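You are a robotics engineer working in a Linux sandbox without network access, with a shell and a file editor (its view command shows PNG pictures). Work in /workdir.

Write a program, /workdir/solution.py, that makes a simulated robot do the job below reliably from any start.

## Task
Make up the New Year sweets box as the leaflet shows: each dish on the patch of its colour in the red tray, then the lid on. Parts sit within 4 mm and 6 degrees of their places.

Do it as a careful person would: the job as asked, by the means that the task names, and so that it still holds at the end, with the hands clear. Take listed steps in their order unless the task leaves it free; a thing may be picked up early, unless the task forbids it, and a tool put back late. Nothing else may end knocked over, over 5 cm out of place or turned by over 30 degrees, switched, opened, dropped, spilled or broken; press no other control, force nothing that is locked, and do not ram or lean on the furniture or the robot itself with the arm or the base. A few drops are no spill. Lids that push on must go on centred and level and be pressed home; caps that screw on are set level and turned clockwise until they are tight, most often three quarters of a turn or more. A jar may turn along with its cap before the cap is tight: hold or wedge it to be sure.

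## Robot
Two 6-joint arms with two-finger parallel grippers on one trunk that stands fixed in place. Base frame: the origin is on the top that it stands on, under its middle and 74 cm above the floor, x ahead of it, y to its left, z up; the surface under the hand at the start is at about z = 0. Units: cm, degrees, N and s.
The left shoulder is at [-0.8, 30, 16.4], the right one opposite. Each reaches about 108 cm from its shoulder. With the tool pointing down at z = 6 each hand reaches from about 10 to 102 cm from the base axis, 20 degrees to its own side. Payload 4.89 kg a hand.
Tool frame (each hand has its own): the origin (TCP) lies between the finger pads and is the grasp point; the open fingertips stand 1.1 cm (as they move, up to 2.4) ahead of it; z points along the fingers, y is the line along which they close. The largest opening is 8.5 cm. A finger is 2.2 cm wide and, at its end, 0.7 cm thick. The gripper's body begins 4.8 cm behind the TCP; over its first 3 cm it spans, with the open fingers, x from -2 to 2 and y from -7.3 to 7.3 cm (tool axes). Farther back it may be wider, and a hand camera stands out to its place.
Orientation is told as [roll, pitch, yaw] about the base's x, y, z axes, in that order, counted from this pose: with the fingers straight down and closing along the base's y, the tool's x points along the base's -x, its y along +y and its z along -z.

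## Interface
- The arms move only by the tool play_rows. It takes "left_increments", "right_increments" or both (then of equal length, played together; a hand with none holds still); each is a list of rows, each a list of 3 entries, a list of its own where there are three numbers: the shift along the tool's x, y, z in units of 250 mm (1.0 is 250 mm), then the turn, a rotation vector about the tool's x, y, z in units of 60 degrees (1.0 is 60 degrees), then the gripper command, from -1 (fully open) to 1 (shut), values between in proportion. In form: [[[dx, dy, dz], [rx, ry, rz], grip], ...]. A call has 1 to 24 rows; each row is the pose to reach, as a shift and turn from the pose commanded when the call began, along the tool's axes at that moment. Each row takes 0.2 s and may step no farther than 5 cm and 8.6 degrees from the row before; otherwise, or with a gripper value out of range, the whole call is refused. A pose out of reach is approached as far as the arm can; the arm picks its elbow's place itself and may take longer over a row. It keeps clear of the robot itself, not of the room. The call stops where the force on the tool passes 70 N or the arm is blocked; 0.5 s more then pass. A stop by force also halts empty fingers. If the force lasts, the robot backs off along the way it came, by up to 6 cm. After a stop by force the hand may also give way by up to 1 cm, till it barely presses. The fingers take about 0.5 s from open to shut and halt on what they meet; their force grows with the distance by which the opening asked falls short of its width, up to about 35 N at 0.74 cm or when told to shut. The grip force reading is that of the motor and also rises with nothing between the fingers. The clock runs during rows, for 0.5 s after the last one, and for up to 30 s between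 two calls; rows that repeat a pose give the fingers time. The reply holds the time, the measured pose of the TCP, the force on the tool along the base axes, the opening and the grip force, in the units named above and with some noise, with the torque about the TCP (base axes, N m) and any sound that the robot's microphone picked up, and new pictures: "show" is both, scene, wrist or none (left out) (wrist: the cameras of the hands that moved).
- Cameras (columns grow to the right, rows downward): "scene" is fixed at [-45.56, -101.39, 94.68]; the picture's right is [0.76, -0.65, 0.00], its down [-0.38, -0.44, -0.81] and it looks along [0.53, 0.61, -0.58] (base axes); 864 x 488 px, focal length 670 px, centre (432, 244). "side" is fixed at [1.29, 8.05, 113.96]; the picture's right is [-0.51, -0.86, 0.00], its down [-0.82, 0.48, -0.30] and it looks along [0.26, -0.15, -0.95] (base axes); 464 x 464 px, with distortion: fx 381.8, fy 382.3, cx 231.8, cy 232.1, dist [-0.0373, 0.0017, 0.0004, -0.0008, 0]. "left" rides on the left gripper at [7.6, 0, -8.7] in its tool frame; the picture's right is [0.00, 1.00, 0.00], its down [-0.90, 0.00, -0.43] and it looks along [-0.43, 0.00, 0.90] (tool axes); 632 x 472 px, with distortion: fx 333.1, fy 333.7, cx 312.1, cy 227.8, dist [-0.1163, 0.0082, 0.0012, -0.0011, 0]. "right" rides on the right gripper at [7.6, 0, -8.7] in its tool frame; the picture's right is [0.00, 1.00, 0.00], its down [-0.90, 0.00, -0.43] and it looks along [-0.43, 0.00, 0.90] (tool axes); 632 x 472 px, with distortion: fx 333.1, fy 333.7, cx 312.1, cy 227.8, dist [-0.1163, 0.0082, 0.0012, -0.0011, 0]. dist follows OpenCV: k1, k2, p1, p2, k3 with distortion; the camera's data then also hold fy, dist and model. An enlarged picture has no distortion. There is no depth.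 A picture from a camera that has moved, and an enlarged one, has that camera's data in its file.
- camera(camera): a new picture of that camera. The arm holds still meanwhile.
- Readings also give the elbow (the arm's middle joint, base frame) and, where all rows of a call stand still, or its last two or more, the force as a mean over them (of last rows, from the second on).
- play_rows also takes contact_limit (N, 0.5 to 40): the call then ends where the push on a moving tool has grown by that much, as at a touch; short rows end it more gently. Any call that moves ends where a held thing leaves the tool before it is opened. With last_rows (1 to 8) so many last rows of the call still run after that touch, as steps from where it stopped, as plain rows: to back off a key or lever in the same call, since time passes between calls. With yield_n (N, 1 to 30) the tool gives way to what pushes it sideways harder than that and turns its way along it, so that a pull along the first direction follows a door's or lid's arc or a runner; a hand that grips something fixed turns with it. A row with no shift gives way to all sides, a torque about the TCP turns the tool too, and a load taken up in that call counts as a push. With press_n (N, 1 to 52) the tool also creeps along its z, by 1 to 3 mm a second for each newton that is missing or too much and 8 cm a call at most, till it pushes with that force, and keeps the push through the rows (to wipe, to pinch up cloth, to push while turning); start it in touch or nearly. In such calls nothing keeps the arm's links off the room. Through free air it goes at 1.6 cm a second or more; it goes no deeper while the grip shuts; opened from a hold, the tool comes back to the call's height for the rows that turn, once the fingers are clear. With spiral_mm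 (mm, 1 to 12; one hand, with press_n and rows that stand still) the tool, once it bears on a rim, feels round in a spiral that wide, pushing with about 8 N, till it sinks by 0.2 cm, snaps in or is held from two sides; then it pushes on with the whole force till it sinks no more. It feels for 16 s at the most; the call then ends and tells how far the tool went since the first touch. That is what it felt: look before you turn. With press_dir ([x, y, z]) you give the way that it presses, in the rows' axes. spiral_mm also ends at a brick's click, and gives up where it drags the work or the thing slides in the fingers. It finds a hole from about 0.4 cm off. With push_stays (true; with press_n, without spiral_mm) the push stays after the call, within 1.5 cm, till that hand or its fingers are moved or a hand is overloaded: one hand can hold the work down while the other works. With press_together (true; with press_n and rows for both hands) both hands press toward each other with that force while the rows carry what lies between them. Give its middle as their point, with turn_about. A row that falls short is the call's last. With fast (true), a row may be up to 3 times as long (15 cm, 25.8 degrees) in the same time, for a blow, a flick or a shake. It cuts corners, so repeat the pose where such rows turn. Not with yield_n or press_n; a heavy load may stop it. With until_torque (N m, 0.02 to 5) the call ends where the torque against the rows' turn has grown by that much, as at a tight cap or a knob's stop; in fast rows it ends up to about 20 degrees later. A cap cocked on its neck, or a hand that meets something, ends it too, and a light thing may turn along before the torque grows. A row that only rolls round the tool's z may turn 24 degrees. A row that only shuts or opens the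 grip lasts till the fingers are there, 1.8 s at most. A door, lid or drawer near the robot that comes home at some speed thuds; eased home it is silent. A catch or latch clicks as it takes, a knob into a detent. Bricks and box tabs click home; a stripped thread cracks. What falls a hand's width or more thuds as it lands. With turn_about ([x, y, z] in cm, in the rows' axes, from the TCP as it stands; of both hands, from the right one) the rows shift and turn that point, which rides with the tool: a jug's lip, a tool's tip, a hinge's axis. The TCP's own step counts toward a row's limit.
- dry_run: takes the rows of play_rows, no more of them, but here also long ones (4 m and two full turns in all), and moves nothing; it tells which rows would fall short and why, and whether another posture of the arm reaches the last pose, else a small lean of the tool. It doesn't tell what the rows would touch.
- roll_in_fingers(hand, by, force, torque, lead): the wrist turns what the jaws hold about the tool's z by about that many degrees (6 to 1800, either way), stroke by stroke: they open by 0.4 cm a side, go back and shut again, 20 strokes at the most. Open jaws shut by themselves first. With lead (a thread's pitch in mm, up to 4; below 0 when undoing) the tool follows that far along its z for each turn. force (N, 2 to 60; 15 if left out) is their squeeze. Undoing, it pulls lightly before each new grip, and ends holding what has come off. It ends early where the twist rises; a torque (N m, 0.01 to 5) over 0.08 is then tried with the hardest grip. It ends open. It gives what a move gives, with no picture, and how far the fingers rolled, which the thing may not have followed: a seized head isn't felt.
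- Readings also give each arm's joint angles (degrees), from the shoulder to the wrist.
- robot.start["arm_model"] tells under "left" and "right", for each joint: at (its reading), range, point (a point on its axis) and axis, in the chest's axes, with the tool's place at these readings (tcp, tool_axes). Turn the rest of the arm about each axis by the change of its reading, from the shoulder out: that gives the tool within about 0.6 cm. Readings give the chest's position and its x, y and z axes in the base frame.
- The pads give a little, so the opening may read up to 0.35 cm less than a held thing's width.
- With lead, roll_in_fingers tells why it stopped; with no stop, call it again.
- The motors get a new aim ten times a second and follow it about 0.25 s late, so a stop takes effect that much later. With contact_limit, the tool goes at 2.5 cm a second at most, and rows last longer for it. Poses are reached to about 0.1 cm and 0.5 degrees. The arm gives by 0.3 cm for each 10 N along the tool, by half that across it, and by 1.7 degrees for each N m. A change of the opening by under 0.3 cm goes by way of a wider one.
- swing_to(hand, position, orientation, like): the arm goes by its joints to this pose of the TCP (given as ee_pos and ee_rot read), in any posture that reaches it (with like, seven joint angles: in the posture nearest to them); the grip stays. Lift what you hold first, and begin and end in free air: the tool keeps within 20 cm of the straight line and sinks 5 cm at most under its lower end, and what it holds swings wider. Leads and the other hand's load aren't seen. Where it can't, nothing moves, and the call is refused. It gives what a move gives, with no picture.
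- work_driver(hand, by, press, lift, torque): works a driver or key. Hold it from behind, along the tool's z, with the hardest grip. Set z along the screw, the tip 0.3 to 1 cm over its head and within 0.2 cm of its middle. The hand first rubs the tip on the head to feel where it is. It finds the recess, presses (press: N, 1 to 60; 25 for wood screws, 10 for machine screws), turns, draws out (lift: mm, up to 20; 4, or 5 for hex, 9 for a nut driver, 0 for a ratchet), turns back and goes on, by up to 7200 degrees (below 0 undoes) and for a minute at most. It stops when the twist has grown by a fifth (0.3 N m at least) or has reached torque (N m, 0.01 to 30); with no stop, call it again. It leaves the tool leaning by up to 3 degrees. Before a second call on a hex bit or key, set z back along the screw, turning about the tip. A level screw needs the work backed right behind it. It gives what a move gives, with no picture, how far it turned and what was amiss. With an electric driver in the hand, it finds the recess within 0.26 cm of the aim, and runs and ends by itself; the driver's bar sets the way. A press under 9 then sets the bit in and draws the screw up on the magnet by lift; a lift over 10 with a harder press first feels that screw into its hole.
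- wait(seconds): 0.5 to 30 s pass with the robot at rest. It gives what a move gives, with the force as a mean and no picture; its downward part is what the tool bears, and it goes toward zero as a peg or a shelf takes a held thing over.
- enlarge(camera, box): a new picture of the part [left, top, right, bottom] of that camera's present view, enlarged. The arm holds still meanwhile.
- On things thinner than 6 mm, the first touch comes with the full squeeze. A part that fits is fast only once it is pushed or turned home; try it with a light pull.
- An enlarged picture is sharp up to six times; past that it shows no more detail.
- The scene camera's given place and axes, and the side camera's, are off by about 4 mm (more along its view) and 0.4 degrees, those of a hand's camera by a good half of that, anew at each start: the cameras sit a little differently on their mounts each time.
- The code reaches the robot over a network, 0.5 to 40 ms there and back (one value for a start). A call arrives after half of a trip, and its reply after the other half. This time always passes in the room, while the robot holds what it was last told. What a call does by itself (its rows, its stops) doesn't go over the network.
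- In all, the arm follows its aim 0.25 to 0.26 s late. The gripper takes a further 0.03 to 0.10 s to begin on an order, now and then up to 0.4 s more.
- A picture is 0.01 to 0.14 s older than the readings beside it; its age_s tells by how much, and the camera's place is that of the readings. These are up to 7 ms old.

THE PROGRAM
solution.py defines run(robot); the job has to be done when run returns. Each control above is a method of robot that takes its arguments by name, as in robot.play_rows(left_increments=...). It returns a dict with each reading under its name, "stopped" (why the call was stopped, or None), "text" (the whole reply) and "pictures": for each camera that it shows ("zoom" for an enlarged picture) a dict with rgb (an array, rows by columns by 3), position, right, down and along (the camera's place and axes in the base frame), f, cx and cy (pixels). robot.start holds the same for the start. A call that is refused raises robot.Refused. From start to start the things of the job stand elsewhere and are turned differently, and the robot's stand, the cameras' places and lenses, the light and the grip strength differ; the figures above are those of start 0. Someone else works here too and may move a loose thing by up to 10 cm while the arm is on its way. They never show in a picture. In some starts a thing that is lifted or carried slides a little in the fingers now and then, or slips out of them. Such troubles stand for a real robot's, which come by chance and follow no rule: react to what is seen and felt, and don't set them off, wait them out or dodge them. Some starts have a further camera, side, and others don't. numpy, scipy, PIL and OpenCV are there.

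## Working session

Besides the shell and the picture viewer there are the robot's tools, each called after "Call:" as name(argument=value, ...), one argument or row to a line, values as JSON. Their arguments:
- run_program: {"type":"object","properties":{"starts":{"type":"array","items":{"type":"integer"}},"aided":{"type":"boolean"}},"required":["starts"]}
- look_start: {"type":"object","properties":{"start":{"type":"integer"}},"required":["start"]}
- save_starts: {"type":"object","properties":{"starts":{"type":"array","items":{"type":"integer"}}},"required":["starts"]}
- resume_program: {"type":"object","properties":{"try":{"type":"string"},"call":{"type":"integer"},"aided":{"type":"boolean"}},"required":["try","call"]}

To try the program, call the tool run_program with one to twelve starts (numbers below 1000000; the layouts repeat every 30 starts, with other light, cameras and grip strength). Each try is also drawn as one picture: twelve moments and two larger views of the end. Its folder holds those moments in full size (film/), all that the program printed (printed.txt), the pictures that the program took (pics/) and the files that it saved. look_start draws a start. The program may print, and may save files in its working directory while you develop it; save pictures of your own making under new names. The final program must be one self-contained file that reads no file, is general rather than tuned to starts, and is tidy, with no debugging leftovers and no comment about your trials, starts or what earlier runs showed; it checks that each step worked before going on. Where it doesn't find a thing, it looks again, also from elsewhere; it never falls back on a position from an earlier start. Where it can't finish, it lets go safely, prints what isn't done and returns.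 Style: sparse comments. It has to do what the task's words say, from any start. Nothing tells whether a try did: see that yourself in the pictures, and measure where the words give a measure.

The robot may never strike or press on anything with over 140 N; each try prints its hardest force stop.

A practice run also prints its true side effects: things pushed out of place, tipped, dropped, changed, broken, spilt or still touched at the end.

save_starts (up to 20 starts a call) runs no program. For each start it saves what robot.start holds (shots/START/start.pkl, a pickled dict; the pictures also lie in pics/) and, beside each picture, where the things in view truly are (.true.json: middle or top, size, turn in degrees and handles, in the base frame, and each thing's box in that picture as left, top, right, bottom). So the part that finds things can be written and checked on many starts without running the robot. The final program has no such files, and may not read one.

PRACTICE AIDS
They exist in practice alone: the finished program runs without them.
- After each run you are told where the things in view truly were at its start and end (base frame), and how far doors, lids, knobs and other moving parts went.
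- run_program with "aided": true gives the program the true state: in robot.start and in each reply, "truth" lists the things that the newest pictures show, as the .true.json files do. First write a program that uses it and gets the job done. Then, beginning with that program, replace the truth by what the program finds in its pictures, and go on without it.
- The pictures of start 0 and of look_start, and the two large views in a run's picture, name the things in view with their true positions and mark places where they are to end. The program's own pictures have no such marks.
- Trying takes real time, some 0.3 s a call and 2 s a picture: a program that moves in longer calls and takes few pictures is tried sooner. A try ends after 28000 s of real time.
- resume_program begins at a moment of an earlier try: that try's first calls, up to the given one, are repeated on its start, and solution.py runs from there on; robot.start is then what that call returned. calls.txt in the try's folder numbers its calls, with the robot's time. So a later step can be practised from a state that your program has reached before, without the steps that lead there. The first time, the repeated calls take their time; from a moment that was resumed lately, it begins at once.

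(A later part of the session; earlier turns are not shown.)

```bash
cd /workdir && wc -l src/*.py && cat src/1_common.py
```

```text
  173 src/1_common.py
  544 src/2_vision.py
  329 src/3_motion.py
  595 src/4_job.py
    1 src/case.py
  110 src/dev.py
   25 src/drops.py
    1 src/modes.py
   11 src/probe.py
   14 src/resume.py
   29 src/stub_vision.py
 1832 total
"""Makes up the New Year sweets box: five petal dishes, the centre dish, the lid.

Lengths are in cm. Poses are 4x4 matrices in the base frame; a part's frame has its
origin in its underside, and a petal's x axis points away from the tray's centre.
"""
import collections
import functools
import itertools

import cv2
import numpy as np
from scipy.spatial.distance import cdist
from scipy.spatial.transform import Rotation

PETALS = ("purple", "yellow", "pink", "blue", "green")
ROUND = ("centre", "lid")
ORDER = PETALS + ROUND
CELLS = {"pink": 0, "yellow": 72, "green": 144, "blue": -144, "purple": -72}

DISH_H, RIM_W, CENTRE_R = 3.8, 0.27, 2.9
PETAL_IN, PETAL_MID, PETAL_OUT, PETAL_INSET = 3.47, 6.0, 8.8, 0.3
HALF_CELL = np.radians(36)
TRAY_R, FLOOR_Z, DIVIDER_Z, WALL_R, WALL_Z = 10.3, 0.6, 1.4, 9.25, 2.2
LID_R, LID_H, DISC_R, DISC_Z, KNOB_R, KNOB_Z = 9.8, 4.4, 2.02, 4.8, 1.35, 7.2
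CARD_W, CARD_D, CARD_H, CARD_SLOPE = 42.0, 19.3, 26.5, 0.5

DOWN = np.diag([-1.0, 1.0, -1.0, 1.0])
FULL_GAP = 8.5
CAMERA_AT, CAMERA_RAY = np.array([7.6, 0, -8.7]), np.array([-0.2, 0, 0.98])


class Failed(Exception):
    """A step did not work out; it may be tried anew."""


def shift(x=0.0, y=0.0, z=0.0):
    T = np.eye(4)
    T[:3, 3] = x, y, z
    return T


def turn(axes, degrees):
    T = np.eye(4)
    T[:3, :3] = Rotation.from_euler(axes, degrees, degrees=True).as_matrix()
    return T


def twist(v):
    """Pose from a shift and a rotation vector in degrees; a stack of them from a stack."""
    v = np.asarray(v, float)
    T = np.zeros(v.shape[:-1] + (4, 4))
    T[..., :3, :3] = Rotation.from_rotvec(v[..., 3:], degrees=True).as_matrix()
    T[..., :3, 3], T[..., 3, 3] = v[..., :3], 1
    return T


def towards(a, b, most=180):
    """The turn that brings one direction towards another, by so many degrees at most."""
    axis = np.cross(a, b)
    sine = np.linalg.norm(axis) + 1e-9
    return twist([0, 0, 0, *axis / sine * min(most, np.degrees(np.arctan2(sine, np.dot(a, b))))])


def apply(T, points):
    """The points moved by a pose, or by each of a stack of poses."""
    origin = T[:3, 3] if T.ndim == 2 else T[:, None, :3, 3]
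    return np.asarray(points, float) @ np.swapaxes(T[..., :3, :3], -1, -2) + origin


def wrap(degrees):
    return (degrees + 180) % 360 - 180


def yaw_of(T):
    return np.degrees(np.arctan2(T[1, 0], T[0, 0]))


def tilt_of(T):
    return np.degrees(np.arccos(np.clip(T[2, 2], -1, 1)))


def apart(A, B):
    """Distance and angle between two poses."""
    angle = Rotation.from_matrix(A[:3, :3].T @ B[:3, :3]).magnitude()
    return np.linalg.norm(A[:3, 3] - B[:3, 3]), np.degrees(angle)


def at_height(T, z):
    return shift(z=z - T[2, 3]) @ T


def turned_like(T, other):
    """The same pose of a round thing, turned about its own axis to match the other."""
    return T @ turn("z", yaw_of(np.linalg.inv(T) @ other))


def to_segment(points, a, b):
    d = b - a
    t = np.clip(((points - a) * d).sum(-1) / (d * d).sum(-1), 0, 1)
    return np.linalg.norm(points - a - t[..., None] * d, axis=-1)


def tip_reach(gap):
    """How far the fingertips stand ahead of the TCP."""
    return float(np.interp(gap, [0, 2.5, 4.2, 5.6, 6.8, 8.5], [2.37, 2.4, 2.25, 1.97, 1.66, 1.08]))


def circle(radius, z, count):
    """Points and outward normals."""
    a = np.arange(count) * 2 * np.pi / count
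    normals = np.stack([np.cos(a), np.sin(a), 0 * a], 1)
    return radius * normals + [0, 0, z], normals


def sector(inner, outer, inset, z, step, trim=0.0):
    """Points and outward normals round a fifth of a ring, its sides moved in by inset."""
    points, normals = [], []
    for radius, sign in ((inner, -1), (outer, 1)):
        half = HALF_CELL - np.arcsin(inset / radius) - trim / radius
        a = np.linspace(-half, half, int(2 * half * radius / step) + 2)
        out = np.stack([np.cos(a), np.sin(a), 0 * a], 1)
        points.append(radius * out)
        normals.append(sign * out)
    for sign in (-1, 1):
        along = np.array([np.cos(HALF_CELL), sign * np.sin(HALF_CELL), 0])
        out = np.array([-np.sin(HALF_CELL), sign * np.cos(HALF_CELL), 0])
        r = np.linspace(inner + trim, outer - trim, int((outer - inner) / step) + 2)
        points.append(r[:, None] * along - inset * out)
        normals.append(np.tile(out, (len(r), 1)))
    return np.vstack(points) + [0, 0, z], np.vstack(normals)


@functools.cache
def outline(name, z, step=0.4, inward=0.0, trim=0.0):
    """Points and outward normals round a part, in its own frame."""
    if name in PETALS:
        points, normals = sector(PETAL_IN + inward, PETAL_OUT - inward,
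                                 PETAL_INSET + inward, z, step, trim)
        return points - [PETAL_MID, 0, 0], normals
    radius = (CENTRE_R if name == "centre" else LID_R) - inward
    return circle(radius, z, int(2 * np.pi * radius / step))


def cell_of(name):
    """Where a part belongs, in the tray's frame."""
    floor = shift(z=FLOOR_Z)
    return floor @ turn("z", CELLS[name]) @ shift(PETAL_MID) if name in PETALS else floor


def to_solid(*outside):
    """Distance to a body, from the distances to its faces."""
    outside = np.array(outside)
    return np.linalg.norm(np.maximum(outside, 0), axis=0) + np.minimum(outside.max(0), 0)


def to_thing(name, pose, points):
    x, y, z = np.moveaxis(apply(np.linalg.inv(pose), points), -1, 0)
    r, ends = np.hypot(x, y), np.maximum(z - DISH_H, -z)
    if name in PETALS:
        x = x + PETAL_MID
        r = np.hypot(x, y)
        side = np.abs(y) * np.cos(HALF_CELL) - x * np.sin(HALF_CELL) + PETAL_INSET
        return to_solid(np.maximum(PETAL_IN - r, side), r - PETAL_OUT, ends)
    if name == "centre":
        return to_solid(r - CENTRE_R, ends)
    if name == "lid":
        return np.minimum(to_solid(r - LID_R, z - LID_H), to_solid(r - 3.0, z - KNOB_Z))
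    if name == "tray":
        return np.minimum(to_solid(r - TRAY_R, z - DIVIDER_Z), to_solid(np.abs(r - WALL_R) - 0.4, z - WALL_Z))
    if name == "corner":
        return np.minimum(-x, -y) + 1.5
    face = (CARD_SLOPE * z - x) / np.hypot(1, CARD_SLOPE)
    return to_solid(np.abs(y) - CARD_W / 2, np.maximum(face, z - CARD_H), x - CARD_D) - 1.0
```

```bash
cd /workdir && cat src/3_motion.py
```

```text
# ---------------------------------------------------------------- clearance

UPPER_ARM, FOREARM, SIDE_OFFSET, WRIST_LINK, WRIST_TO_TCP = 42.5, 39.2, 13.4, 10.0, 24.2
RADII = dict.fromkeys(PETALS, 4.3) | {"centre": CENTRE_R, "lid": LID_R, "tray": TRAY_R - 1}
WAYPOINTS = np.array([(x, y) for x in range(14, 47, 8) for y in range(-48, 49, 8)])


def hand_balls(gap):
    """Balls (x, y, z, radius) that cover the hand and its camera, in the tool frame."""
    y, tip = gap / 2, tip_reach(gap)
    finger = np.array([(-0.6, y + 0.35, tip - 0.45, 0.5), (0.6, y + 0.35, tip - 0.45, 0.5),
                       (0, y + 0.5, tip - 2.1, 1.15), (0, y + 1.0, tip - 4.0, 1.5),
                       (0, 3.3 + gap / 4, -5.8, 2.0)])
    body = [(0, 0, -7.5, 3.2), (0, 0, -11, 4), (0, 0, -15, 4), (0, 0, -19.5, 4.3),
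            (7.6, 0, -9.6, 2.4), (5, 0, -13, 2)]
    return np.vstack([finger, finger * [1, -1, 1, 1], body])


def part_balls(name, pose):
    heights = (0.3, 2.0, 3.5)
    points = np.vstack([outline(name, z, step=1.5, inward=0.3)[0] for z in heights])
    return np.c_[apply(pose, points), np.full(len(points), 0.3)]


def to_mast(points):
    """Distance to the camera mast that stands on the base frame's origin."""
    x, y, z = np.moveaxis(points, -1, 0)
    plate = to_solid(np.abs(x + 1.7) - 9.5, np.abs(y) - 3.0, np.abs(z - 9.5) - 1.7)
    foot = to_solid(np.hypot(x, y) - 4.8, z - 8.0)
    pole = to_segment(points, np.array([0, 0, 10.0]), np.array([-20, 0, 90.0])) - 4.5
    return np.minimum.reduce([plate, foot, pole]) - 0.5


class Links:
    """Where an arm's links are, elbow up, for a stack of tool poses."""

    def __init__(self, arm, poses):
        shoulder, axis = arm.shoulder, poses[:, :3, 2]
        self.wrist = poses[:, :3, 3] - WRIST_TO_TCP * axis
        v = self.wrist - shoulder
        radius = np.maximum(np.hypot(v[:, 0], v[:, 1]), SIDE_OFFSET)
        heading = np.arctan2(v[:, 1], v[:, 0]) + arm.side * np.arcsin(SIDE_OFFSET / radius)
        ahead = np.stack([np.cos(heading), np.sin(heading), 0 * heading], 1)
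        inward = arm.side * np.cross(ahead, [0, 0, 1])
        link = arm.side * np.cross(inward, axis)
        link /= np.linalg.norm(link, axis=1, keepdims=True)
        v = v - WRIST_LINK * link
        along = (v * ahead).sum(1)
        self.span = np.hypot(along, v[:, 2])
        bend = (UPPER_ARM ** 2 + self.span ** 2 - FOREARM ** 2) / (2 * UPPER_ARM * self.span)
        rise = (np.arctan2(v[:, 2], along) + np.arccos(np.clip(bend, -1, 1)))[:, None]
        elbow = shoulder + UPPER_ARM * (np.cos(rise) * ahead + np.sin(rise) * [0, 0, 1])
        knee = self.wrist - WRIST_LINK * link
        self.forearm = elbow, knee - SIDE_OFFSET * inward
        self.housing = shoulder + 0 * inward, shoulder + 15.8 * inward
        self.upper_arm = shoulder + 13.8 * inward, elbow + 13.8 * inward
        joints = [self.wrist, knee, knee - 7 * inward, self.forearm[1], elbow, elbow + 7 * inward,
                  self.upper_arm[1]]
        tubes = [a + t * (b - a) for a, b in (self.forearm, self.upper_arm) for t in np.arange(1, 6) / 6]
        self.balls = np.stack(joints + tubes, 1)
        self.radii = np.r_[np.full(len(joints), 5.8), np.full(len(tubes), 5.0)]
        self.heading = np.degrees(heading)
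        front = -poses[:, :3, 0]
        self.spin = np.degrees(np.arctan2((np.cross(front, link) * axis).sum(1), (front * link).sum(1)))


def exposure(places, things, radius):
    """For the way between each two places: a cost for how long a load hangs over other things."""
    ways = places[:, None, None] + (places - places[:, None])[:, :, None] * np.linspace(0, 1, 24)[:, None]
    over = sum((np.linalg.norm(ways - pose[:2, 3], axis=-1) < RADII[name] + radius) * (2 if name == "tray" else 5)
               for name, pose in things.items() if name in RADII)
    return np.mean(over, axis=-1) * cdist(places, places)


def cheapest(costs):
    """The nodes on the cheapest way from node 0 to node 1, if there is one."""
    remaining = np.where(np.arange(len(costs)) == 1, 0, np.inf)
    for _ in range(6):
        remaining = np.minimum(remaining, (costs + remaining).min(1))
    way = [0] if np.isfinite(remaining[0]) else []
    while way and way[-1] != 1:
        way.append((costs[way[-1]] + remaining).argmin())
    return way


# ---------------------------------------------------------------- arms

class Arm:
    def __init__(self, robot, readings, name):
        self.robot, self.readings, self.name = robot, readings, name
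        self.side = 1 if name == "left" else -1
        first_joint = robot.start["arm_model"][name]["point"][0]
        self.shoulder = np.add(readings["chest position"], first_joint)
        self.rest = shift(36, 27 * self.side, 58) @ DOWN
        self.opening = FULL_GAP
        self.mount = np.zeros(6)
        self.other = None
        self.holds = None
        self.held_at = None

    @property
    def pose(self):
        position, angles = self.readings[self.name + "_ee_pos"], self.readings[self.name + "_ee_rot"]
        return shift(*position) @ turn("xyz", angles) @ DOWN

    @property
    def gap(self):
        return self.readings[self.name + "_finger_gap"]

    @property
    def load(self):
        """The pose of what the hand holds."""
        return self.pose @ self.held_at

    def tool_for(self, load):
        return load @ np.linalg.inv(self.held_at)

    def extent(self):
        """How far ahead and to the left the room is known to be free, as the arm is there."""
        joints = np.vstack([Links(self, self.pose[None]).balls[0], self.shoulder + [0, 3, 0]])
        return joints[:, :2].max(0) + 5.2

    def look(self):
        picture = self.robot.camera(camera=self.name)["pictures"][self.name]
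        return View(self.name, picture, self.pose, self.gap, self.mount)

    def rows(self, poses):
        back = np.linalg.inv(self.pose)
        grip = 1 - 2 * self.opening / FULL_GAP
        rows, last = [], np.zeros(3)
        for step in back @ np.array(poses):
            short = Rotation.from_matrix(step[:3, :3]).as_rotvec(degrees=True)
            last = short * (1 - 360 / np.linalg.norm(short)) if np.linalg.norm(short - last) > 180 else short
            rows.append([(step[:3, 3] / 25).tolist(), (last / 60).tolist(), grip])
        return {self.name + "_increments": rows}

    def play(self, poses, **options):
        """Runs the poses; tells why the call stopped, if it did."""
        try:
            reply = self.robot.play_rows(**self.rows(poses), **options)
        except self.robot.Refused as refusal:
            raise Failed(f"the {self.name} arm's move was refused: {refusal}") from refusal
        self.readings.update(reply)
        if self.holds and self.gap < 1.5:
            raise Failed(f"the {self.holds} part has slipped from the fingers")
        return reply["stopped"]

    def grip(self, opening):
        if abs(opening - self.opening) > 0.01:
            self.opening = opening
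            self.play([self.pose] * 2)

    def between(self, start, goal, fractions):
        """Poses on the straight way, turning the way that the last joint allows."""
        fractions = np.asarray(fractions, float)
        ends = np.array([start, goal])
        axes = np.cross([0, 0, -1], ends[:, :3, 2])
        sines = np.maximum(np.linalg.norm(axes, axis=1, keepdims=True), 1e-9)
        leans = axes / sines * np.arcsin(np.minimum(sines, 1))
        upright = Rotation.from_rotvec(-leans).as_matrix() @ ends[:, :3, :3]
        yaws = np.degrees(np.arctan2(-upright[:, 1, 0], -upright[:, 0, 0]))
        links = Links(self, ends)
        rough = links.heading + links.spin
        yaws = rough + wrap(yaws - rough)

        def mix(pair):
            return pair[0] + np.multiply.outer(fractions, pair[1] - pair[0])

        rotations = Rotation.from_rotvec(mix(leans)) * Rotation.from_euler("z", mix(yaws), degrees=True)
        poses = np.tile(np.eye(4), (len(fractions), 1, 1))
        poses[:, :3, :3] = rotations.as_matrix() @ DOWN[:3, :3]
        poses[:, :3, 3] = mix(ends[:, :3, 3])
        return poses

    def effort(self, start, goal):
        """Length of a leg, in rows at a calm pace."""
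        poses = self.between(start, goal, np.linspace(0, 1, 4))
        angle = sum(apart(a, b)[1] for a, b in zip(poses, poses[1:]))
        return max(apart(start, goal)[0] / 2.8, angle / 5.0)

    def sample(self, stops, density):
        legs = [self.between(a, b, np.linspace(0, 1, 2 + int(density * self.effort(a, b)))[1:])
                for a, b in zip(stops, stops[1:])]
        return np.concatenate(legs)

    def glide(self, goal, least=3, **options):
        """Goes straight to the goal, easing in and out; tells why it stopped, if it did."""
        start = self.pose
        effort = self.effort(start, goal)
        calls = int(effort / 23) + 1
        t = np.linspace(0, 1, max(least, int(effort / calls) + 1) + 1)[1:]
        for call in range(calls):
            poses = self.between(start, goal, (call + t * t * (3 - 2 * t)) / calls)
            stopped = self.play(poses, **options)
            if stopped:
                return stopped
            if apart(self.pose, poses[-1])[0] > 0.8:
                return "out of reach"
        return None

    def move(self, goal, least=3, **options):
        stopped = self.glide(goal, least, **options)
        if stopped:
            raise Failed(f"the {self.name} arm stopped: {stopped}")

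    def settle(self, goal, within):
        """Goes to the goal and corrects what is left over."""
        self.move(goal)
        for _ in range(2):
            if apart(self.pose, goal)[0] > within:
                self.move(shift(*(goal - self.pose)[:3, 3]) @ self.pose)

    def feel(self, goal, limit):
        """Goes slowly to the goal; tells whether something was touched on the way."""
        start = self.pose
        count = int(np.clip(apart(start, goal)[0] / 0.3, 3, 24))
        return bool(self.play(self.between(start, goal, np.linspace(0, 1, count + 1)[1:]), contact_limit=limit))

    def press(self, force, step=(0, 0, 0)):
        """Presses downward and, if a step is given, slides on by it."""
        start = self.pose
        t = np.r_[0, 0, 0, np.linspace(0, 1, int(np.clip(np.linalg.norm(step) * 2, 2, 20))), 1]
        poses = [shift(*np.multiply(step, k * k * (3 - 2 * k))) @ start for k in t]
        self.play(poses, press_n=force, press_dir=(-start[2, :3]).tolist())

    def ease_down(self, force):
        """Presses along the tool, giving way to the sides, till the hand sinks no more."""
        for _ in range(4):
            start = self.pose
            self.play([start] * 8, press_n=force, yield_n=1)
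            if self.pose[2, 3] > start[2, 3] - 0.1:
                return

    def spiral(self):
        """Presses lightly and feels round for a way down."""
        self.play([self.pose] * 4, press_n=6, spiral_mm=4)

    def reaches(self, stops):
        poses = self.sample([self.pose] + list(stops), 0.2)
        if len(poses) > 24:
            poses = poses[np.linspace(0, len(poses) - 1, 24).round().astype(int)]
        try:
            return "fall short" not in self.robot.dry_run(**self.rows(poses))["text"]
        except self.robot.Refused:
            return False

    def clearance(self, poses, things, gap=None, load=None, other=None):
        """Room to spare at each pose, towards the things, the robot and the joints' ends."""
        poses = np.asarray(poses)
        links = Links(self, poses)
        hand = hand_balls(self.gap if gap is None else gap)
        balls = hand if load is None else np.vstack([hand, load])
        points = np.einsum("nij,kj->nki", poses[:, :3, :3], balls[:, :3]) + poses[:, None, :3, 3]
        own = [to_segment(points, self.shoulder * [1, 1, 0], self.shoulder + [0, 0, 2]) - 7.6,
               to_segment(points, *(end[:, None] for end in links.housing)) - 6.4,
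               to_segment(points, *(end[:, None] for end in links.upper_arm)) - 6.4]
        own = np.min(own, axis=0) - balls[:, 3] - np.where(np.arange(len(balls)) < len(hand), 2.4, 0.3)
        table = points[:, :len(hand), 2] - hand[:, 3]

        points = np.concatenate([points, links.balls], 1)
        radii = np.r_[balls[:, 3], links.radii]
        other = (self.other.rest if other is None else other)[None]
        parked = Links(self.other, other)
        column = self.other.shoulder[None] * [1, 1, 0], self.other.shoulder[None] + [0, 0, 2]
        hanging = parked.wrist, other[:, :3, 3]
        room = [to_mast(points)] + [to_thing(name, pose, points) for name, pose in things.items()]
        room += [to_segment(points, a[0], b[0]) - 9.0
                 for a, b in (column, parked.housing, parked.upper_arm, parked.forearm, hanging)]
        room = np.min(room, axis=0) - radii
        joints = [(links.span - 15.8) * 0.7, 80.5 - links.span, (171 - np.abs(links.spin)) / 4]
        return np.min([own.min(1), table.min(1), room.min(1)] + joints, axis=0)

    def routes(self, goal, things, level, load=None):
        """Clear ways to the goal that keep at the level or above, and a load off other things."""
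        def room(poses):
            return self.clearance(poses, things, load=load, other=self.other.pose)

        ends = np.array([self.pose, goal])
        if room(ends)[1] < -0.3:
            return
        places = np.vstack([ends[:, :2, 3], WAYPOINTS])
        turns = self.between(*ends, [0, 1, 0.5])
        heights = level + np.array([0, 4, 12, 24])
        grid = np.array([(p, t, z) for p in range(len(places)) for t in range(3) for z in range(4)
                         if z != 1 or p < 2])
        place, turned, height = np.vstack([(0, 0, 0), (1, 1, 0), grid]).T
        nodes = turns[turned]
        nodes[2:, :3, 3] = np.c_[places[place], heights[height]][2:]
        spare = room(nodes)
        keep = (spare > 0.15) | (np.arange(len(nodes)) < 2)
        nodes, spare, place, turned = nodes[keep], spare[keep], place[keep], turned[keep]

        points, angles = nodes[:, :3, 3], np.array([0, 0.3, 0.15])[turned] * apart(*ends)[1]
        costs = cdist(*[np.c_[points, angles]] * 2) + 8 + 3 * np.maximum(0, 1.5 - spare)
        if load is not None:
            offsets = apply(turns, [self.held_at[:3, 3]])[:, 0, :2] - turns[:, :2, 3]
            costs += 2 * (points[:, 2] - level).clip(0)
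            costs += exposure(places + offsets.mean(0), things, RADII[self.holds])[np.ix_(place, place)]
        for k in (0, 1):
            if points[k, 2] < level - 0.3:
                aside = (place != k) | (turned != k)
                costs[k, aside] = costs[aside, k] = np.inf

        for _ in range(150):
            way = cheapest(costs)
            if not way:
                return
            legs = list(zip(way, way[1:]))
            for a, b in legs:
                poses = self.sample(nodes[[a, b]], 1.5)
                far = cdist(poses[:, :3, 3], points[:2]).min(1) > 7
                need = min(0.6, spare[a] - 0.15, spare[b] - 0.15)
                if (room(poses) < np.where(far, max(need, 0.0), need)).any():
                    costs[a, b] = np.inf
            if np.isfinite(costs[way[:-1], way[1:]]).all():
                yield [nodes[b] for a, b in legs if max(apart(nodes[a], nodes[b])) > 0.05]
                costs[max(legs, key=lambda leg: costs[leg])] = np.inf

    def travel(self, goal, things, level=12.0, then=()):
        """Goes to the goal if it and the poses after it are in reach; tells whether it went."""
        load = part_balls(self.holds, self.held_at) if self.holds else None
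        for stops in itertools.islice(self.routes(goal, things, level, load), 3):
            if self.reaches((stops or [goal]) + list(then)):
                for stop in stops:
                    self.move(stop)
                return True
        return False
```

```bash
cd /workdir && sed -n 1,420p src/4_job.py
```

```text
# ---------------------------------------------------------------- the job

HOVER, ROOM, PLAY, CARRY, LOW, GATE = 7.5, 0.35, 1.6, 5.7, 3.4, 7.5
MOST_LEAN, TRIES = 55, 14
# Places to look from, for the left hand: x, y, z, pitch, yaw.
STATIONS = ([(38, 31, 34, 0, 0), (34, 12, 34, 0, 0), (26, 12, 32, 30, 0), (36, 33, 32, 35, 0)],
            [(44, 40, 34, 0, 20), (50, 26, 36, 0, 0), (20, 12, 32, 30, 40), (32, 24, 32, 30, -40)])
# Looks at the tray: distance, yaw.
SIGHTS = ([(36, 0), (22, -70), (22, 0), (22, 70)], [(30, 40), (24, 110), (30, -40), (24, -110)],
          [(40, 20), (26, -20), (26, 90), (26, -90)])


def width_of(name):
    return 5.6 if name in PETALS else 2 * (CENTRE_R if name == "centre" else KNOB_R)


def approach_gap(name):
    return width_of(name) + (2.4 if name == "lid" else PLAY)


def grips_of(name):
    """Tool poses, in a part's frame, that take hold of it."""
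    if name in PETALS:
        return np.array([shift(0.05, 0, 3.87) @ turn("z", yaw) @ DOWN for yaw in (90, -90)])
    height = 4.7 if name == "centre" else 7.6
    return np.array([shift(z=height) @ turn("z", yaw) @ DOWN for yaw in range(90, 450, 15)])


def holds_of(name):
    """Tool poses, in a dish's frame, that get some hold on it from any side, and its width there."""
    jaws = [(turn("z", yaw), width_of(name)) for yaw in range(90, 450, 180 if name in PETALS else 15)]
    jaws += [(turn("x", roll), DISH_H) for roll in (90, -90)]
    for (across, width), side, depth in itertools.product(jaws, range(0, 360, 15), np.arange(0.3, -3.5, -0.5)):
        tips = shift(z=DISH_H / 2) @ across @ turn("y", side) @ shift(z=depth)
        pads = apply(tips, [(0, width / 2 - 0.4, -0.7), (0, 0.4 - width / 2, -0.7)])
        if to_thing(name, np.eye(4), pads).max() < 0 and tips[2, 0] > -0.35:
            yield tips @ shift(z=-tip_reach(width)), width


def top_of(name, pose):
    """Where to touch a part from above."""
    if name == "lid" or tilt_of(pose) < 15:
        return apply(pose, [0.3 * (name in PETALS), 0, KNOB_Z if name == "lid" else DISH_H])
    rims = part_balls(name, pose)[:, :3]
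    return rims[rims[:, 2] > rims[:, 2].max() - 0.7].mean(0) + [0, 0, 0.6]


def attitudes(leans, headings=range(0, 360, 30)):
    """Tool orientations and how far each is from the plain upright one."""
    poses, costs = [], []
    for lean in leans:
        for towards in np.radians(headings if lean else [0]):
            tipped = twist([0, 0, 0, -lean * np.sin(towards), lean * np.cos(towards), 0])
            for yaw in range(-150, 180, 30):
                poses.append(tipped @ turn("z", yaw) @ DOWN)
                costs.append(lean + abs(yaw) / 5)
    return np.array(poses), np.array(costs)


def lowest_tip(attitude):
    """The point of the shut fingers that touches down first, in the tool frame."""
    corners = np.array([(x, y, tip_reach(0)) for x in (-1.0, 1.0) for y in (-0.6, 0.6)])
    heights = apply(attitude, corners)[:, 2]
    return corners[heights < heights.min() + 0.1].mean(0)


class Job:
    def __init__(self, robot):
        readings = dict(robot.start)
        self.arms = [Arm(robot, readings, name) for name in ("left", "right")]
        self.arms[0].other, self.arms[1].other = self.arms[1], self.arms[0]
        self.things = {"corner": shift(*np.max([arm.extent() for arm in self.arms], axis=0))}
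        self.seen_from = {}
        self.done = set()

    def without(self, name):
        return {key: pose for key, pose in self.things.items() if key != name}

    def seat(self, name, like):
        """Where a part belongs; a round one keeps the turn that it has."""
        seat = self.things["tray"] @ cell_of(name)
        return seat if name in PETALS else shift(*seat[:3, 3]) @ turn("z", yaw_of(like))

    def seated(self, name):
        pose = self.things[name]
        distance, angle = apart(pose, self.seat(name, pose))
        return distance < (1.0 if name == "lid" else 0.36) and angle < 4.5 and not askew(name, pose, self.things)

    def plain(self, name):
        """Whether a part stands level and clear of all else, so that one view tells its pose."""
        foot = foot_of(name, self.things[name]) + [0, 0, 0.35]
        clear = all(to_thing(key, at, foot).min() > -0.3 for key, at in self.without(name).items() if key in RADII)
        return clear and not askew(name, self.things[name], self.things)

    # ------------------------------------------------------------ getting about

    def park(self, arm):
        if apart(arm.pose, arm.rest)[0] > 2 and not arm.travel(arm.rest, self.things):
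            raise Failed(f"the {arm.name} arm finds no way back")

    def go(self, arm, goal, level=12.0, then=()):
        """Takes the hand and its load to the goal, if there is a way."""
        self.park(arm.other)
        return arm.travel(goal, self.without(arm.holds), level, then)

    def arms_for(self, name):
        """Both arms, the handier one for a thing first."""
        y = self.things[name][1, 3] if name in self.things else 0
        return sorted(self.arms, key=lambda arm: -arm.side * y - 8 * (apart(arm.pose, arm.rest)[0] > 2))

    # ------------------------------------------------------------ looking

    def follow_tray(self, view):
        """Keeps up with the tray, which slides when it is pushed; tells whether the view shows it."""
        pose, merit = None, 0
        if "tray" in self.things:
            pose, merit = refine("tray", [view], self.things["tray"], [0.3, 0.3, 0, 0, 0, 0.7], self.things)
        if merit < 1:
            pose = find("tray", view, self.things)
        if pose is not None:
            self.things = with_tray_at(pose, self.things)
        return pose is not None

    def note(self, view, target=None):
        """Brings the things that a view shows up to date; tells whether it shows the target."""
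        found = self.follow_tray(view) and target == "tray"
        for name in ORDER:
            pose = find(name, view, self.things, closely=name == target)
            if pose is None:
                continue
            known, distance = self.things.get(name), np.linalg.norm(pose[:3, 3] - view.eye)
            if known is not None and name in ROUND:
                pose = turned_like(pose, known)
            closer = name not in self.done and distance < self.seen_from.get(name, np.inf) + 3
            if name == target or known is None or closer or apart(known, pose)[0] > 1.5:
                self.things[name], self.seen_from[name] = pose, distance
            found = found or name == target
        return found

    def tour(self, arms):
        """Views from a round of places high over the table."""
        for stations, arm in itertools.product(STATIONS, arms):
            for x, y, z, pitch, yaw in stations:
                goal = shift(x, y * arm.side, z) @ turn("yz", (pitch, yaw * arm.side)) @ DOWN
                if self.go(arm, goal, level=32.0):
                    yield arm.look()

    def survey(self):
        """Finds the tray, the parts, the leaflet and the table's far corner; returns the views."""
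        views = []
        for view in self.tour(self.arms):
            views.append(view)
            self.note(view)
            self.things["corner"] = shift(*np.maximum(self.things["corner"][:2, 3], table_corner(view)))
            if len(views) >= 7:
                leaflet, score = find_leaflet(views)
                if score > 0.8:
                    self.things["leaflet"] = leaflet
                if self.things.keys() >= {"tray", "leaflet", *ORDER}:
                    break
        for name in ("tray", "leaflet"):
            if name not in self.things:
                raise Failed(f"the {name} was not found")
        return views

    def calibrate(self, views):
        """Finds how the hands' cameras sit, and just where the tray is, from several sides."""
        for sights in SIGHTS:
            for arm in self.arms_for("tray"):
                for distance, yaw in sights:
                    aim = CAMERA_AT + distance * CAMERA_RAY
                    goal = shift(*self.things["tray"][:3, 3]) @ turn("z", yaw * arm.side) @ DOWN @ shift(*-aim)
                    if self.go(arm, goal):
                        views.append(arm.look())
                        self.note(views[-1])
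            fits = [(view, find("tray", view, self.things)) for view in views]
            views = [view for view, pose in fits if pose is not None and apart(pose, self.things["tray"])[0] < 1.5]
            if all(sum(view.hand == arm.name for view in views) >= 4 for arm in self.arms):
                mounts, tray, merit = fit_mounts(views, self.things["tray"])
                if merit > 0.35:
                    self.things["tray"] = tray
                    for arm in self.arms:
                        arm.mount = mounts[arm.name]
                    return
        raise Failed("the tray could not be measured")

    def viewpoints(self, arm, name, distance, poses, costs):
        """Tool poses with a clear sight of the thing, the plainest first, each from another side."""
        ray = CAMERA_AT + np.outer(np.linspace(0.2, 1, 9) * (distance + 6 * (name == "tray")), CAMERA_RAY)
        poses = shift(*self.things[name][:3, 3] + [0, 0, 2.0]) @ poses @ shift(*-ray[-1])
        sight = np.c_[ray, np.linspace(1, 4.5, 9)][:-3]
        room = arm.clearance(poses, self.without(name), load=sight)
        chosen = []
        for i in np.argsort(costs):
            if room[i] > 0.8 and all(apart(poses[i], pose)[1] > 55 for pose in chosen):
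                chosen.append(poses[i])
        return chosen

    def views_of(self, name):
        """Views of a thing from above, by either hand."""
        for arm in self.arms_for(name):
            near, far = (self.viewpoints(arm, name, distance, *attitudes((0, 15, 30, 45))) for distance in (24, 36))
            for goal in near[:1] + far[:1] + near[1:3]:
                if self.go(arm, goal):
                    yield arm.look()

    def views_round(self, name, every=60):
        """Slanted views of a thing from all round."""
        for heading in range(-150, 180, every):
            for arm in self.arms_for(name):
                if any(self.go(arm, goal) for goal in self.viewpoints(arm, name, 26, *attitudes([45], [heading]))[:2]):
                    yield arm.look()
                    break

    def study(self, name):
        """Has a close look at a part, from all round unless it stands plainly; tells whether it was seen."""
        views = []
        for view in itertools.islice(self.views_of(name), 4):
            views.append(view)
            if self.note(view, name):
                if self.seen_from[name] > 32:
                    any(self.note(view, name) for view in itertools.islice(self.views_of(name), 1))
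                if self.plain(name):
                    return True
                break
        views += self.views_round(name)
        pose = find_askew(name, views, self.things[name][:3, 3], self.without(name)) if views else None
        if pose is not None:
            self.things[name] = pose
        return pose is not None

    def inspect(self, name):
        """Finds how a part lies, searching the table if it has gone."""
        if name in self.things and self.study(name):
            return
        if not (any(self.note(view, name) for view in self.tour(self.arms_for(name))) and self.study(name)):
            self.things.pop(name, None)
            raise Failed(f"the {name} part was not found")

    def confirm(self, arm, name, within):
        """Looks again at a part that stands plainly; returns its pose if it is still about where it was."""
        if not self.plain(name):
            return self.things[name]
        before = self.things[name]
        if not self.note(arm.look(), name):
            self.inspect(name)
            raise Failed(f"the {name} part was not where it had been seen")
        distance, angle = apart(before, self.things[name])
        if distance > within or angle > 8 * within:
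            raise Failed(f"the {name} part lies otherwise than it had been seen")
        return self.things[name]

    def review(self):
        """Looks the tray and its dishes over, unless the lid is in the way; one out of place counts as not done."""
        if "lid" in self.things and apart(self.things["lid"], self.things["tray"])[0] < LID_R + PETAL_OUT:
            return
        for view in itertools.chain(self.views_of("tray"), self.tour(self.arms)):
            if self.note(view, "tray"):
                break
        else:
            raise Failed("the tray was not found")
        views = [view] + (list(self.views_round("tray", 120)) if self.done else [])
        for name in sorted(self.done):
            pose, merit = refine(name, views, self.things[name], freedom(name), self.things)
            self.things[name] = levelled(name, pose, self.things)
            if merit < 1 or not self.seated(name):
                self.done.remove(name)
                self.inspect(name)
                if self.seated(name):
                    self.done.add(name)

    # ------------------------------------------------------------ planning

    def grip_room(self, arm, name, pose):
        """For each grip on a part lying so: the room where it is taken and where it is set down."""
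        others = self.without(name)
        taken, seat = pose @ grips_of(name), self.seat(name, pose) @ grips_of(name)
        room = [arm.clearance(taken @ shift(z=-z), others, approach_gap(name)) for z in (0, 3, HOVER)]
        loose = {key: at for key, at in others.items() if key not in self.done and key != "tray"}
        room += [arm.clearance(shift(z=z) @ seat, loose, width_of(name) + 0.8) for z in (0, HOVER)]
        return np.min(room, axis=0)

    def grip_plans(self, name):
        """The hands and grips that have room, the best first."""
        plans, pose = [], self.things[name]
        for rank, arm in enumerate(self.arms_for(name)):
            for grip, room in zip(grips_of(name), self.grip_room(arm, name, pose)):
                turned = sum(abs(yaw_of(T @ grip @ DOWN)) for T in (pose, self.seat(name, pose)))
                if room > ROOM * self.plain(name):
                    plans.append((turned / 180 + rank - min(room, 2.0), arm, grip))
        return [plan[1:] for plan in sorted(plans, key=lambda plan: plan[0])]

    def hold_plans(self, name):
        """The hands, tool poses and widths for lifting a dish out, those first that can set it down upright."""
        pose, others, plans = self.things[name], self.without(name), []
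        for (rank, arm), (hold, width) in itertools.product(enumerate(self.arms_for(name)), holds_of(name)):
            lean, off_axis = 180 - tilt_of(pose @ hold), 180 - tilt_of(hold)
            if lean < MOST_LEAN:
                room = arm.clearance([pose @ hold @ shift(z=-z) for z in (0, 3, HOVER)], others, width + PLAY).min()
                shallow = np.linalg.norm(hold[:3, 3] - [0, 0, DISH_H / 2])
                cost = lean / 40 + max(0, off_axis - MOST_LEAN) / 20 + shallow / 2 + rank - min(room, 1)
                if room > -0.1:
                    plans.append((cost, arm, pose @ hold, width))
        return [plan[1:] for plan in sorted(plans, key=lambda plan: plan[0])]

    def slide_goals(self, name):
        """Shifts after which the part lies level or can be gripped, the best first."""
        pose, others = self.things[name], self.without(name)
        if tilt_of(pose) > 3:
            downhill = pose[:3, 2] * [1, 1, 0] / np.hypot(*pose[:2, 2])
            return [downhill * (0.8 if apart(pose, self.seat(name, pose))[0] < 1.8 else 3.5)]
        edge = part_balls(name, pose)[:, :3]

        def free(step):
            points = edge + step
            room = [to_thing(key, at, points) for key, at in others.items()] + [to_mast(points)]
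            room += [np.linalg.norm((points - arm.shoulder)[:, :2], axis=1) - 7.8 for arm in self.arms]
            return np.min(room) - 0.3

        goals, need = [], min(1.0, free(0) - 0.1)
        for heading in np.radians(range(0, 360, 15)):
            direction = np.array([np.cos(heading), np.sin(heading), 0])
            for length in range(2, 26, 2):
                x, y, _ = pose[:3, 3] + length * direction
                room = free(length * direction)
                if room < need or x < min(8, pose[0, 3]) or x > 56 or abs(y) > max(46, abs(pose[1, 3])):
                    break
                arm = self.arms[int(y < 0)]
                room = min(room, self.grip_room(arm, name, shift(*length * direction) @ pose).max())
                if room > ROOM + 0.5 and length > 3:
                    goals.append((length / 4 - min(room, 2.5), length * direction))
                    if room > 2.5:
                        break
        return [step for _, step in sorted(goals, key=lambda goal: goal[0])]

    def slide_plans(self, name):
        """Ways to draw a part along by its top: the hand, its pose at the touch, the shift."""
        others = self.without(name)
        top = top_of(name, self.things[name])
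        poses, costs = attitudes((0, 15, 25, 35, 45, 55))
        poses = np.array([shift(*top) @ T @ shift(*-lowest_tip(T)) for T in poses])
        steps = self.slide_goals(name)[:8]
        for arm in self.arms_for(name):
            ends = [arm.clearance(T, others, 0.0) for T in (poses, poses @ shift(z=-HOVER))]
            for step in steps:
                along = [arm.clearance(shift(*step * t) @ poses, others, 0.0) for t in (0.3, 0.6, 1)]
                room = np.min(ends + along, axis=0)
                for i in np.argsort(costs / 20 - np.minimum(room, 1.5) * 2)[:2]:
                    if room[i] > 0:
                        yield arm, poses[i], step

    # ------------------------------------------------------------ handling

    def slide(self, name):
        """Draws a part that cannot be gripped to where it can, or off what it leans on."""
        for arm, touch, step in itertools.islice(self.slide_plans(name), 12):
            arm.grip(0.0)
            if self.go(arm, touch @ shift(z=-HOVER), then=[touch, shift(*step) @ touch]):
                break
        else:
            self.inspect(name)
            raise Failed(f"no way to get at the {name} part")
        before = top_of(name, self.things[name])
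        touch = shift(*top_of(name, self.confirm(arm, name, 1.2)) - before) @ touch
        slack = 0.6 + tilt_of(self.things[name]) / 40
        arm.move(shift(z=slack + 0.4) @ touch)
        try:
            if not arm.feel(shift(z=-slack - 0.1) @ touch, 2.5) or abs(arm.pose[2, 3] - touch[2, 3]) > slack:
                raise Failed(f"the top of the {name} part was not felt")
            arm.press(4.0, step)
            self.things[name] = shift(*step) @ self.things[name]
        finally:
            arm.glide(shift(z=1.0) @ arm.pose)
            arm.glide(arm.pose @ shift(z=-HOVER))
        if not self.note(arm.look(), name):
            self.inspect(name)

    def close_on(self, arm, name, taken, width, within):
        """Lowers the fingers round the part and shuts them; draws back if they do not get it."""
        arm.feel(taken, 3.0)
        if apart(arm.pose, taken)[0] < within:
            arm.grip(0.0)
            if abs(arm.gap - width) < within:
                return
        self.let_go(arm)
        raise Failed(f"the fingers did not get round the {name} part")

    def pick(self, name):
        """Grips the part from above; returns the arm that holds it, or None if no grip is to be had."""
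        for arm, grip in self.grip_plans(name)[:6]:
            arm.grip(approach_gap(name))
            taken = self.things[name] @ grip
            if self.go(arm, taken @ shift(z=-HOVER), then=[taken]):
                break
        else:
            return None
        above = shift(z=grip[2, 3] - (KNOB_Z if name == "lid" else DISH_H) - tip_reach(arm.gap) - 0.6)
        arm.move(self.confirm(arm, name, 1.5) @ grip @ above)
        try:
            taken = self.confirm(arm, name, 0.6) @ grip
            if arm.clearance([taken], self.without(name))[0] < 0:
                raise Failed(f"no room for the fingers at the {name} part")
        except Failed:
            self.let_go(arm)
            raise
        arm.settle(taken @ above, 0.15)
        self.close_on(arm, name, taken, width_of(name), 0.45)
        arm.holds, arm.held_at = name, np.linalg.inv(grip if name in PETALS else grips_of(name)[0])
        return arm

    def lift_out(self, name):
        """Takes a tipped dish by whatever hold there is and sets it on the table; tells whether there was one."""
        for arm, taken, width in self.hold_plans(name)[:24:2]:
            arm.grip(width + PLAY)
            if self.go(arm, taken @ shift(z=-HOVER), then=[taken]):
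                break
        else:
            return False
```

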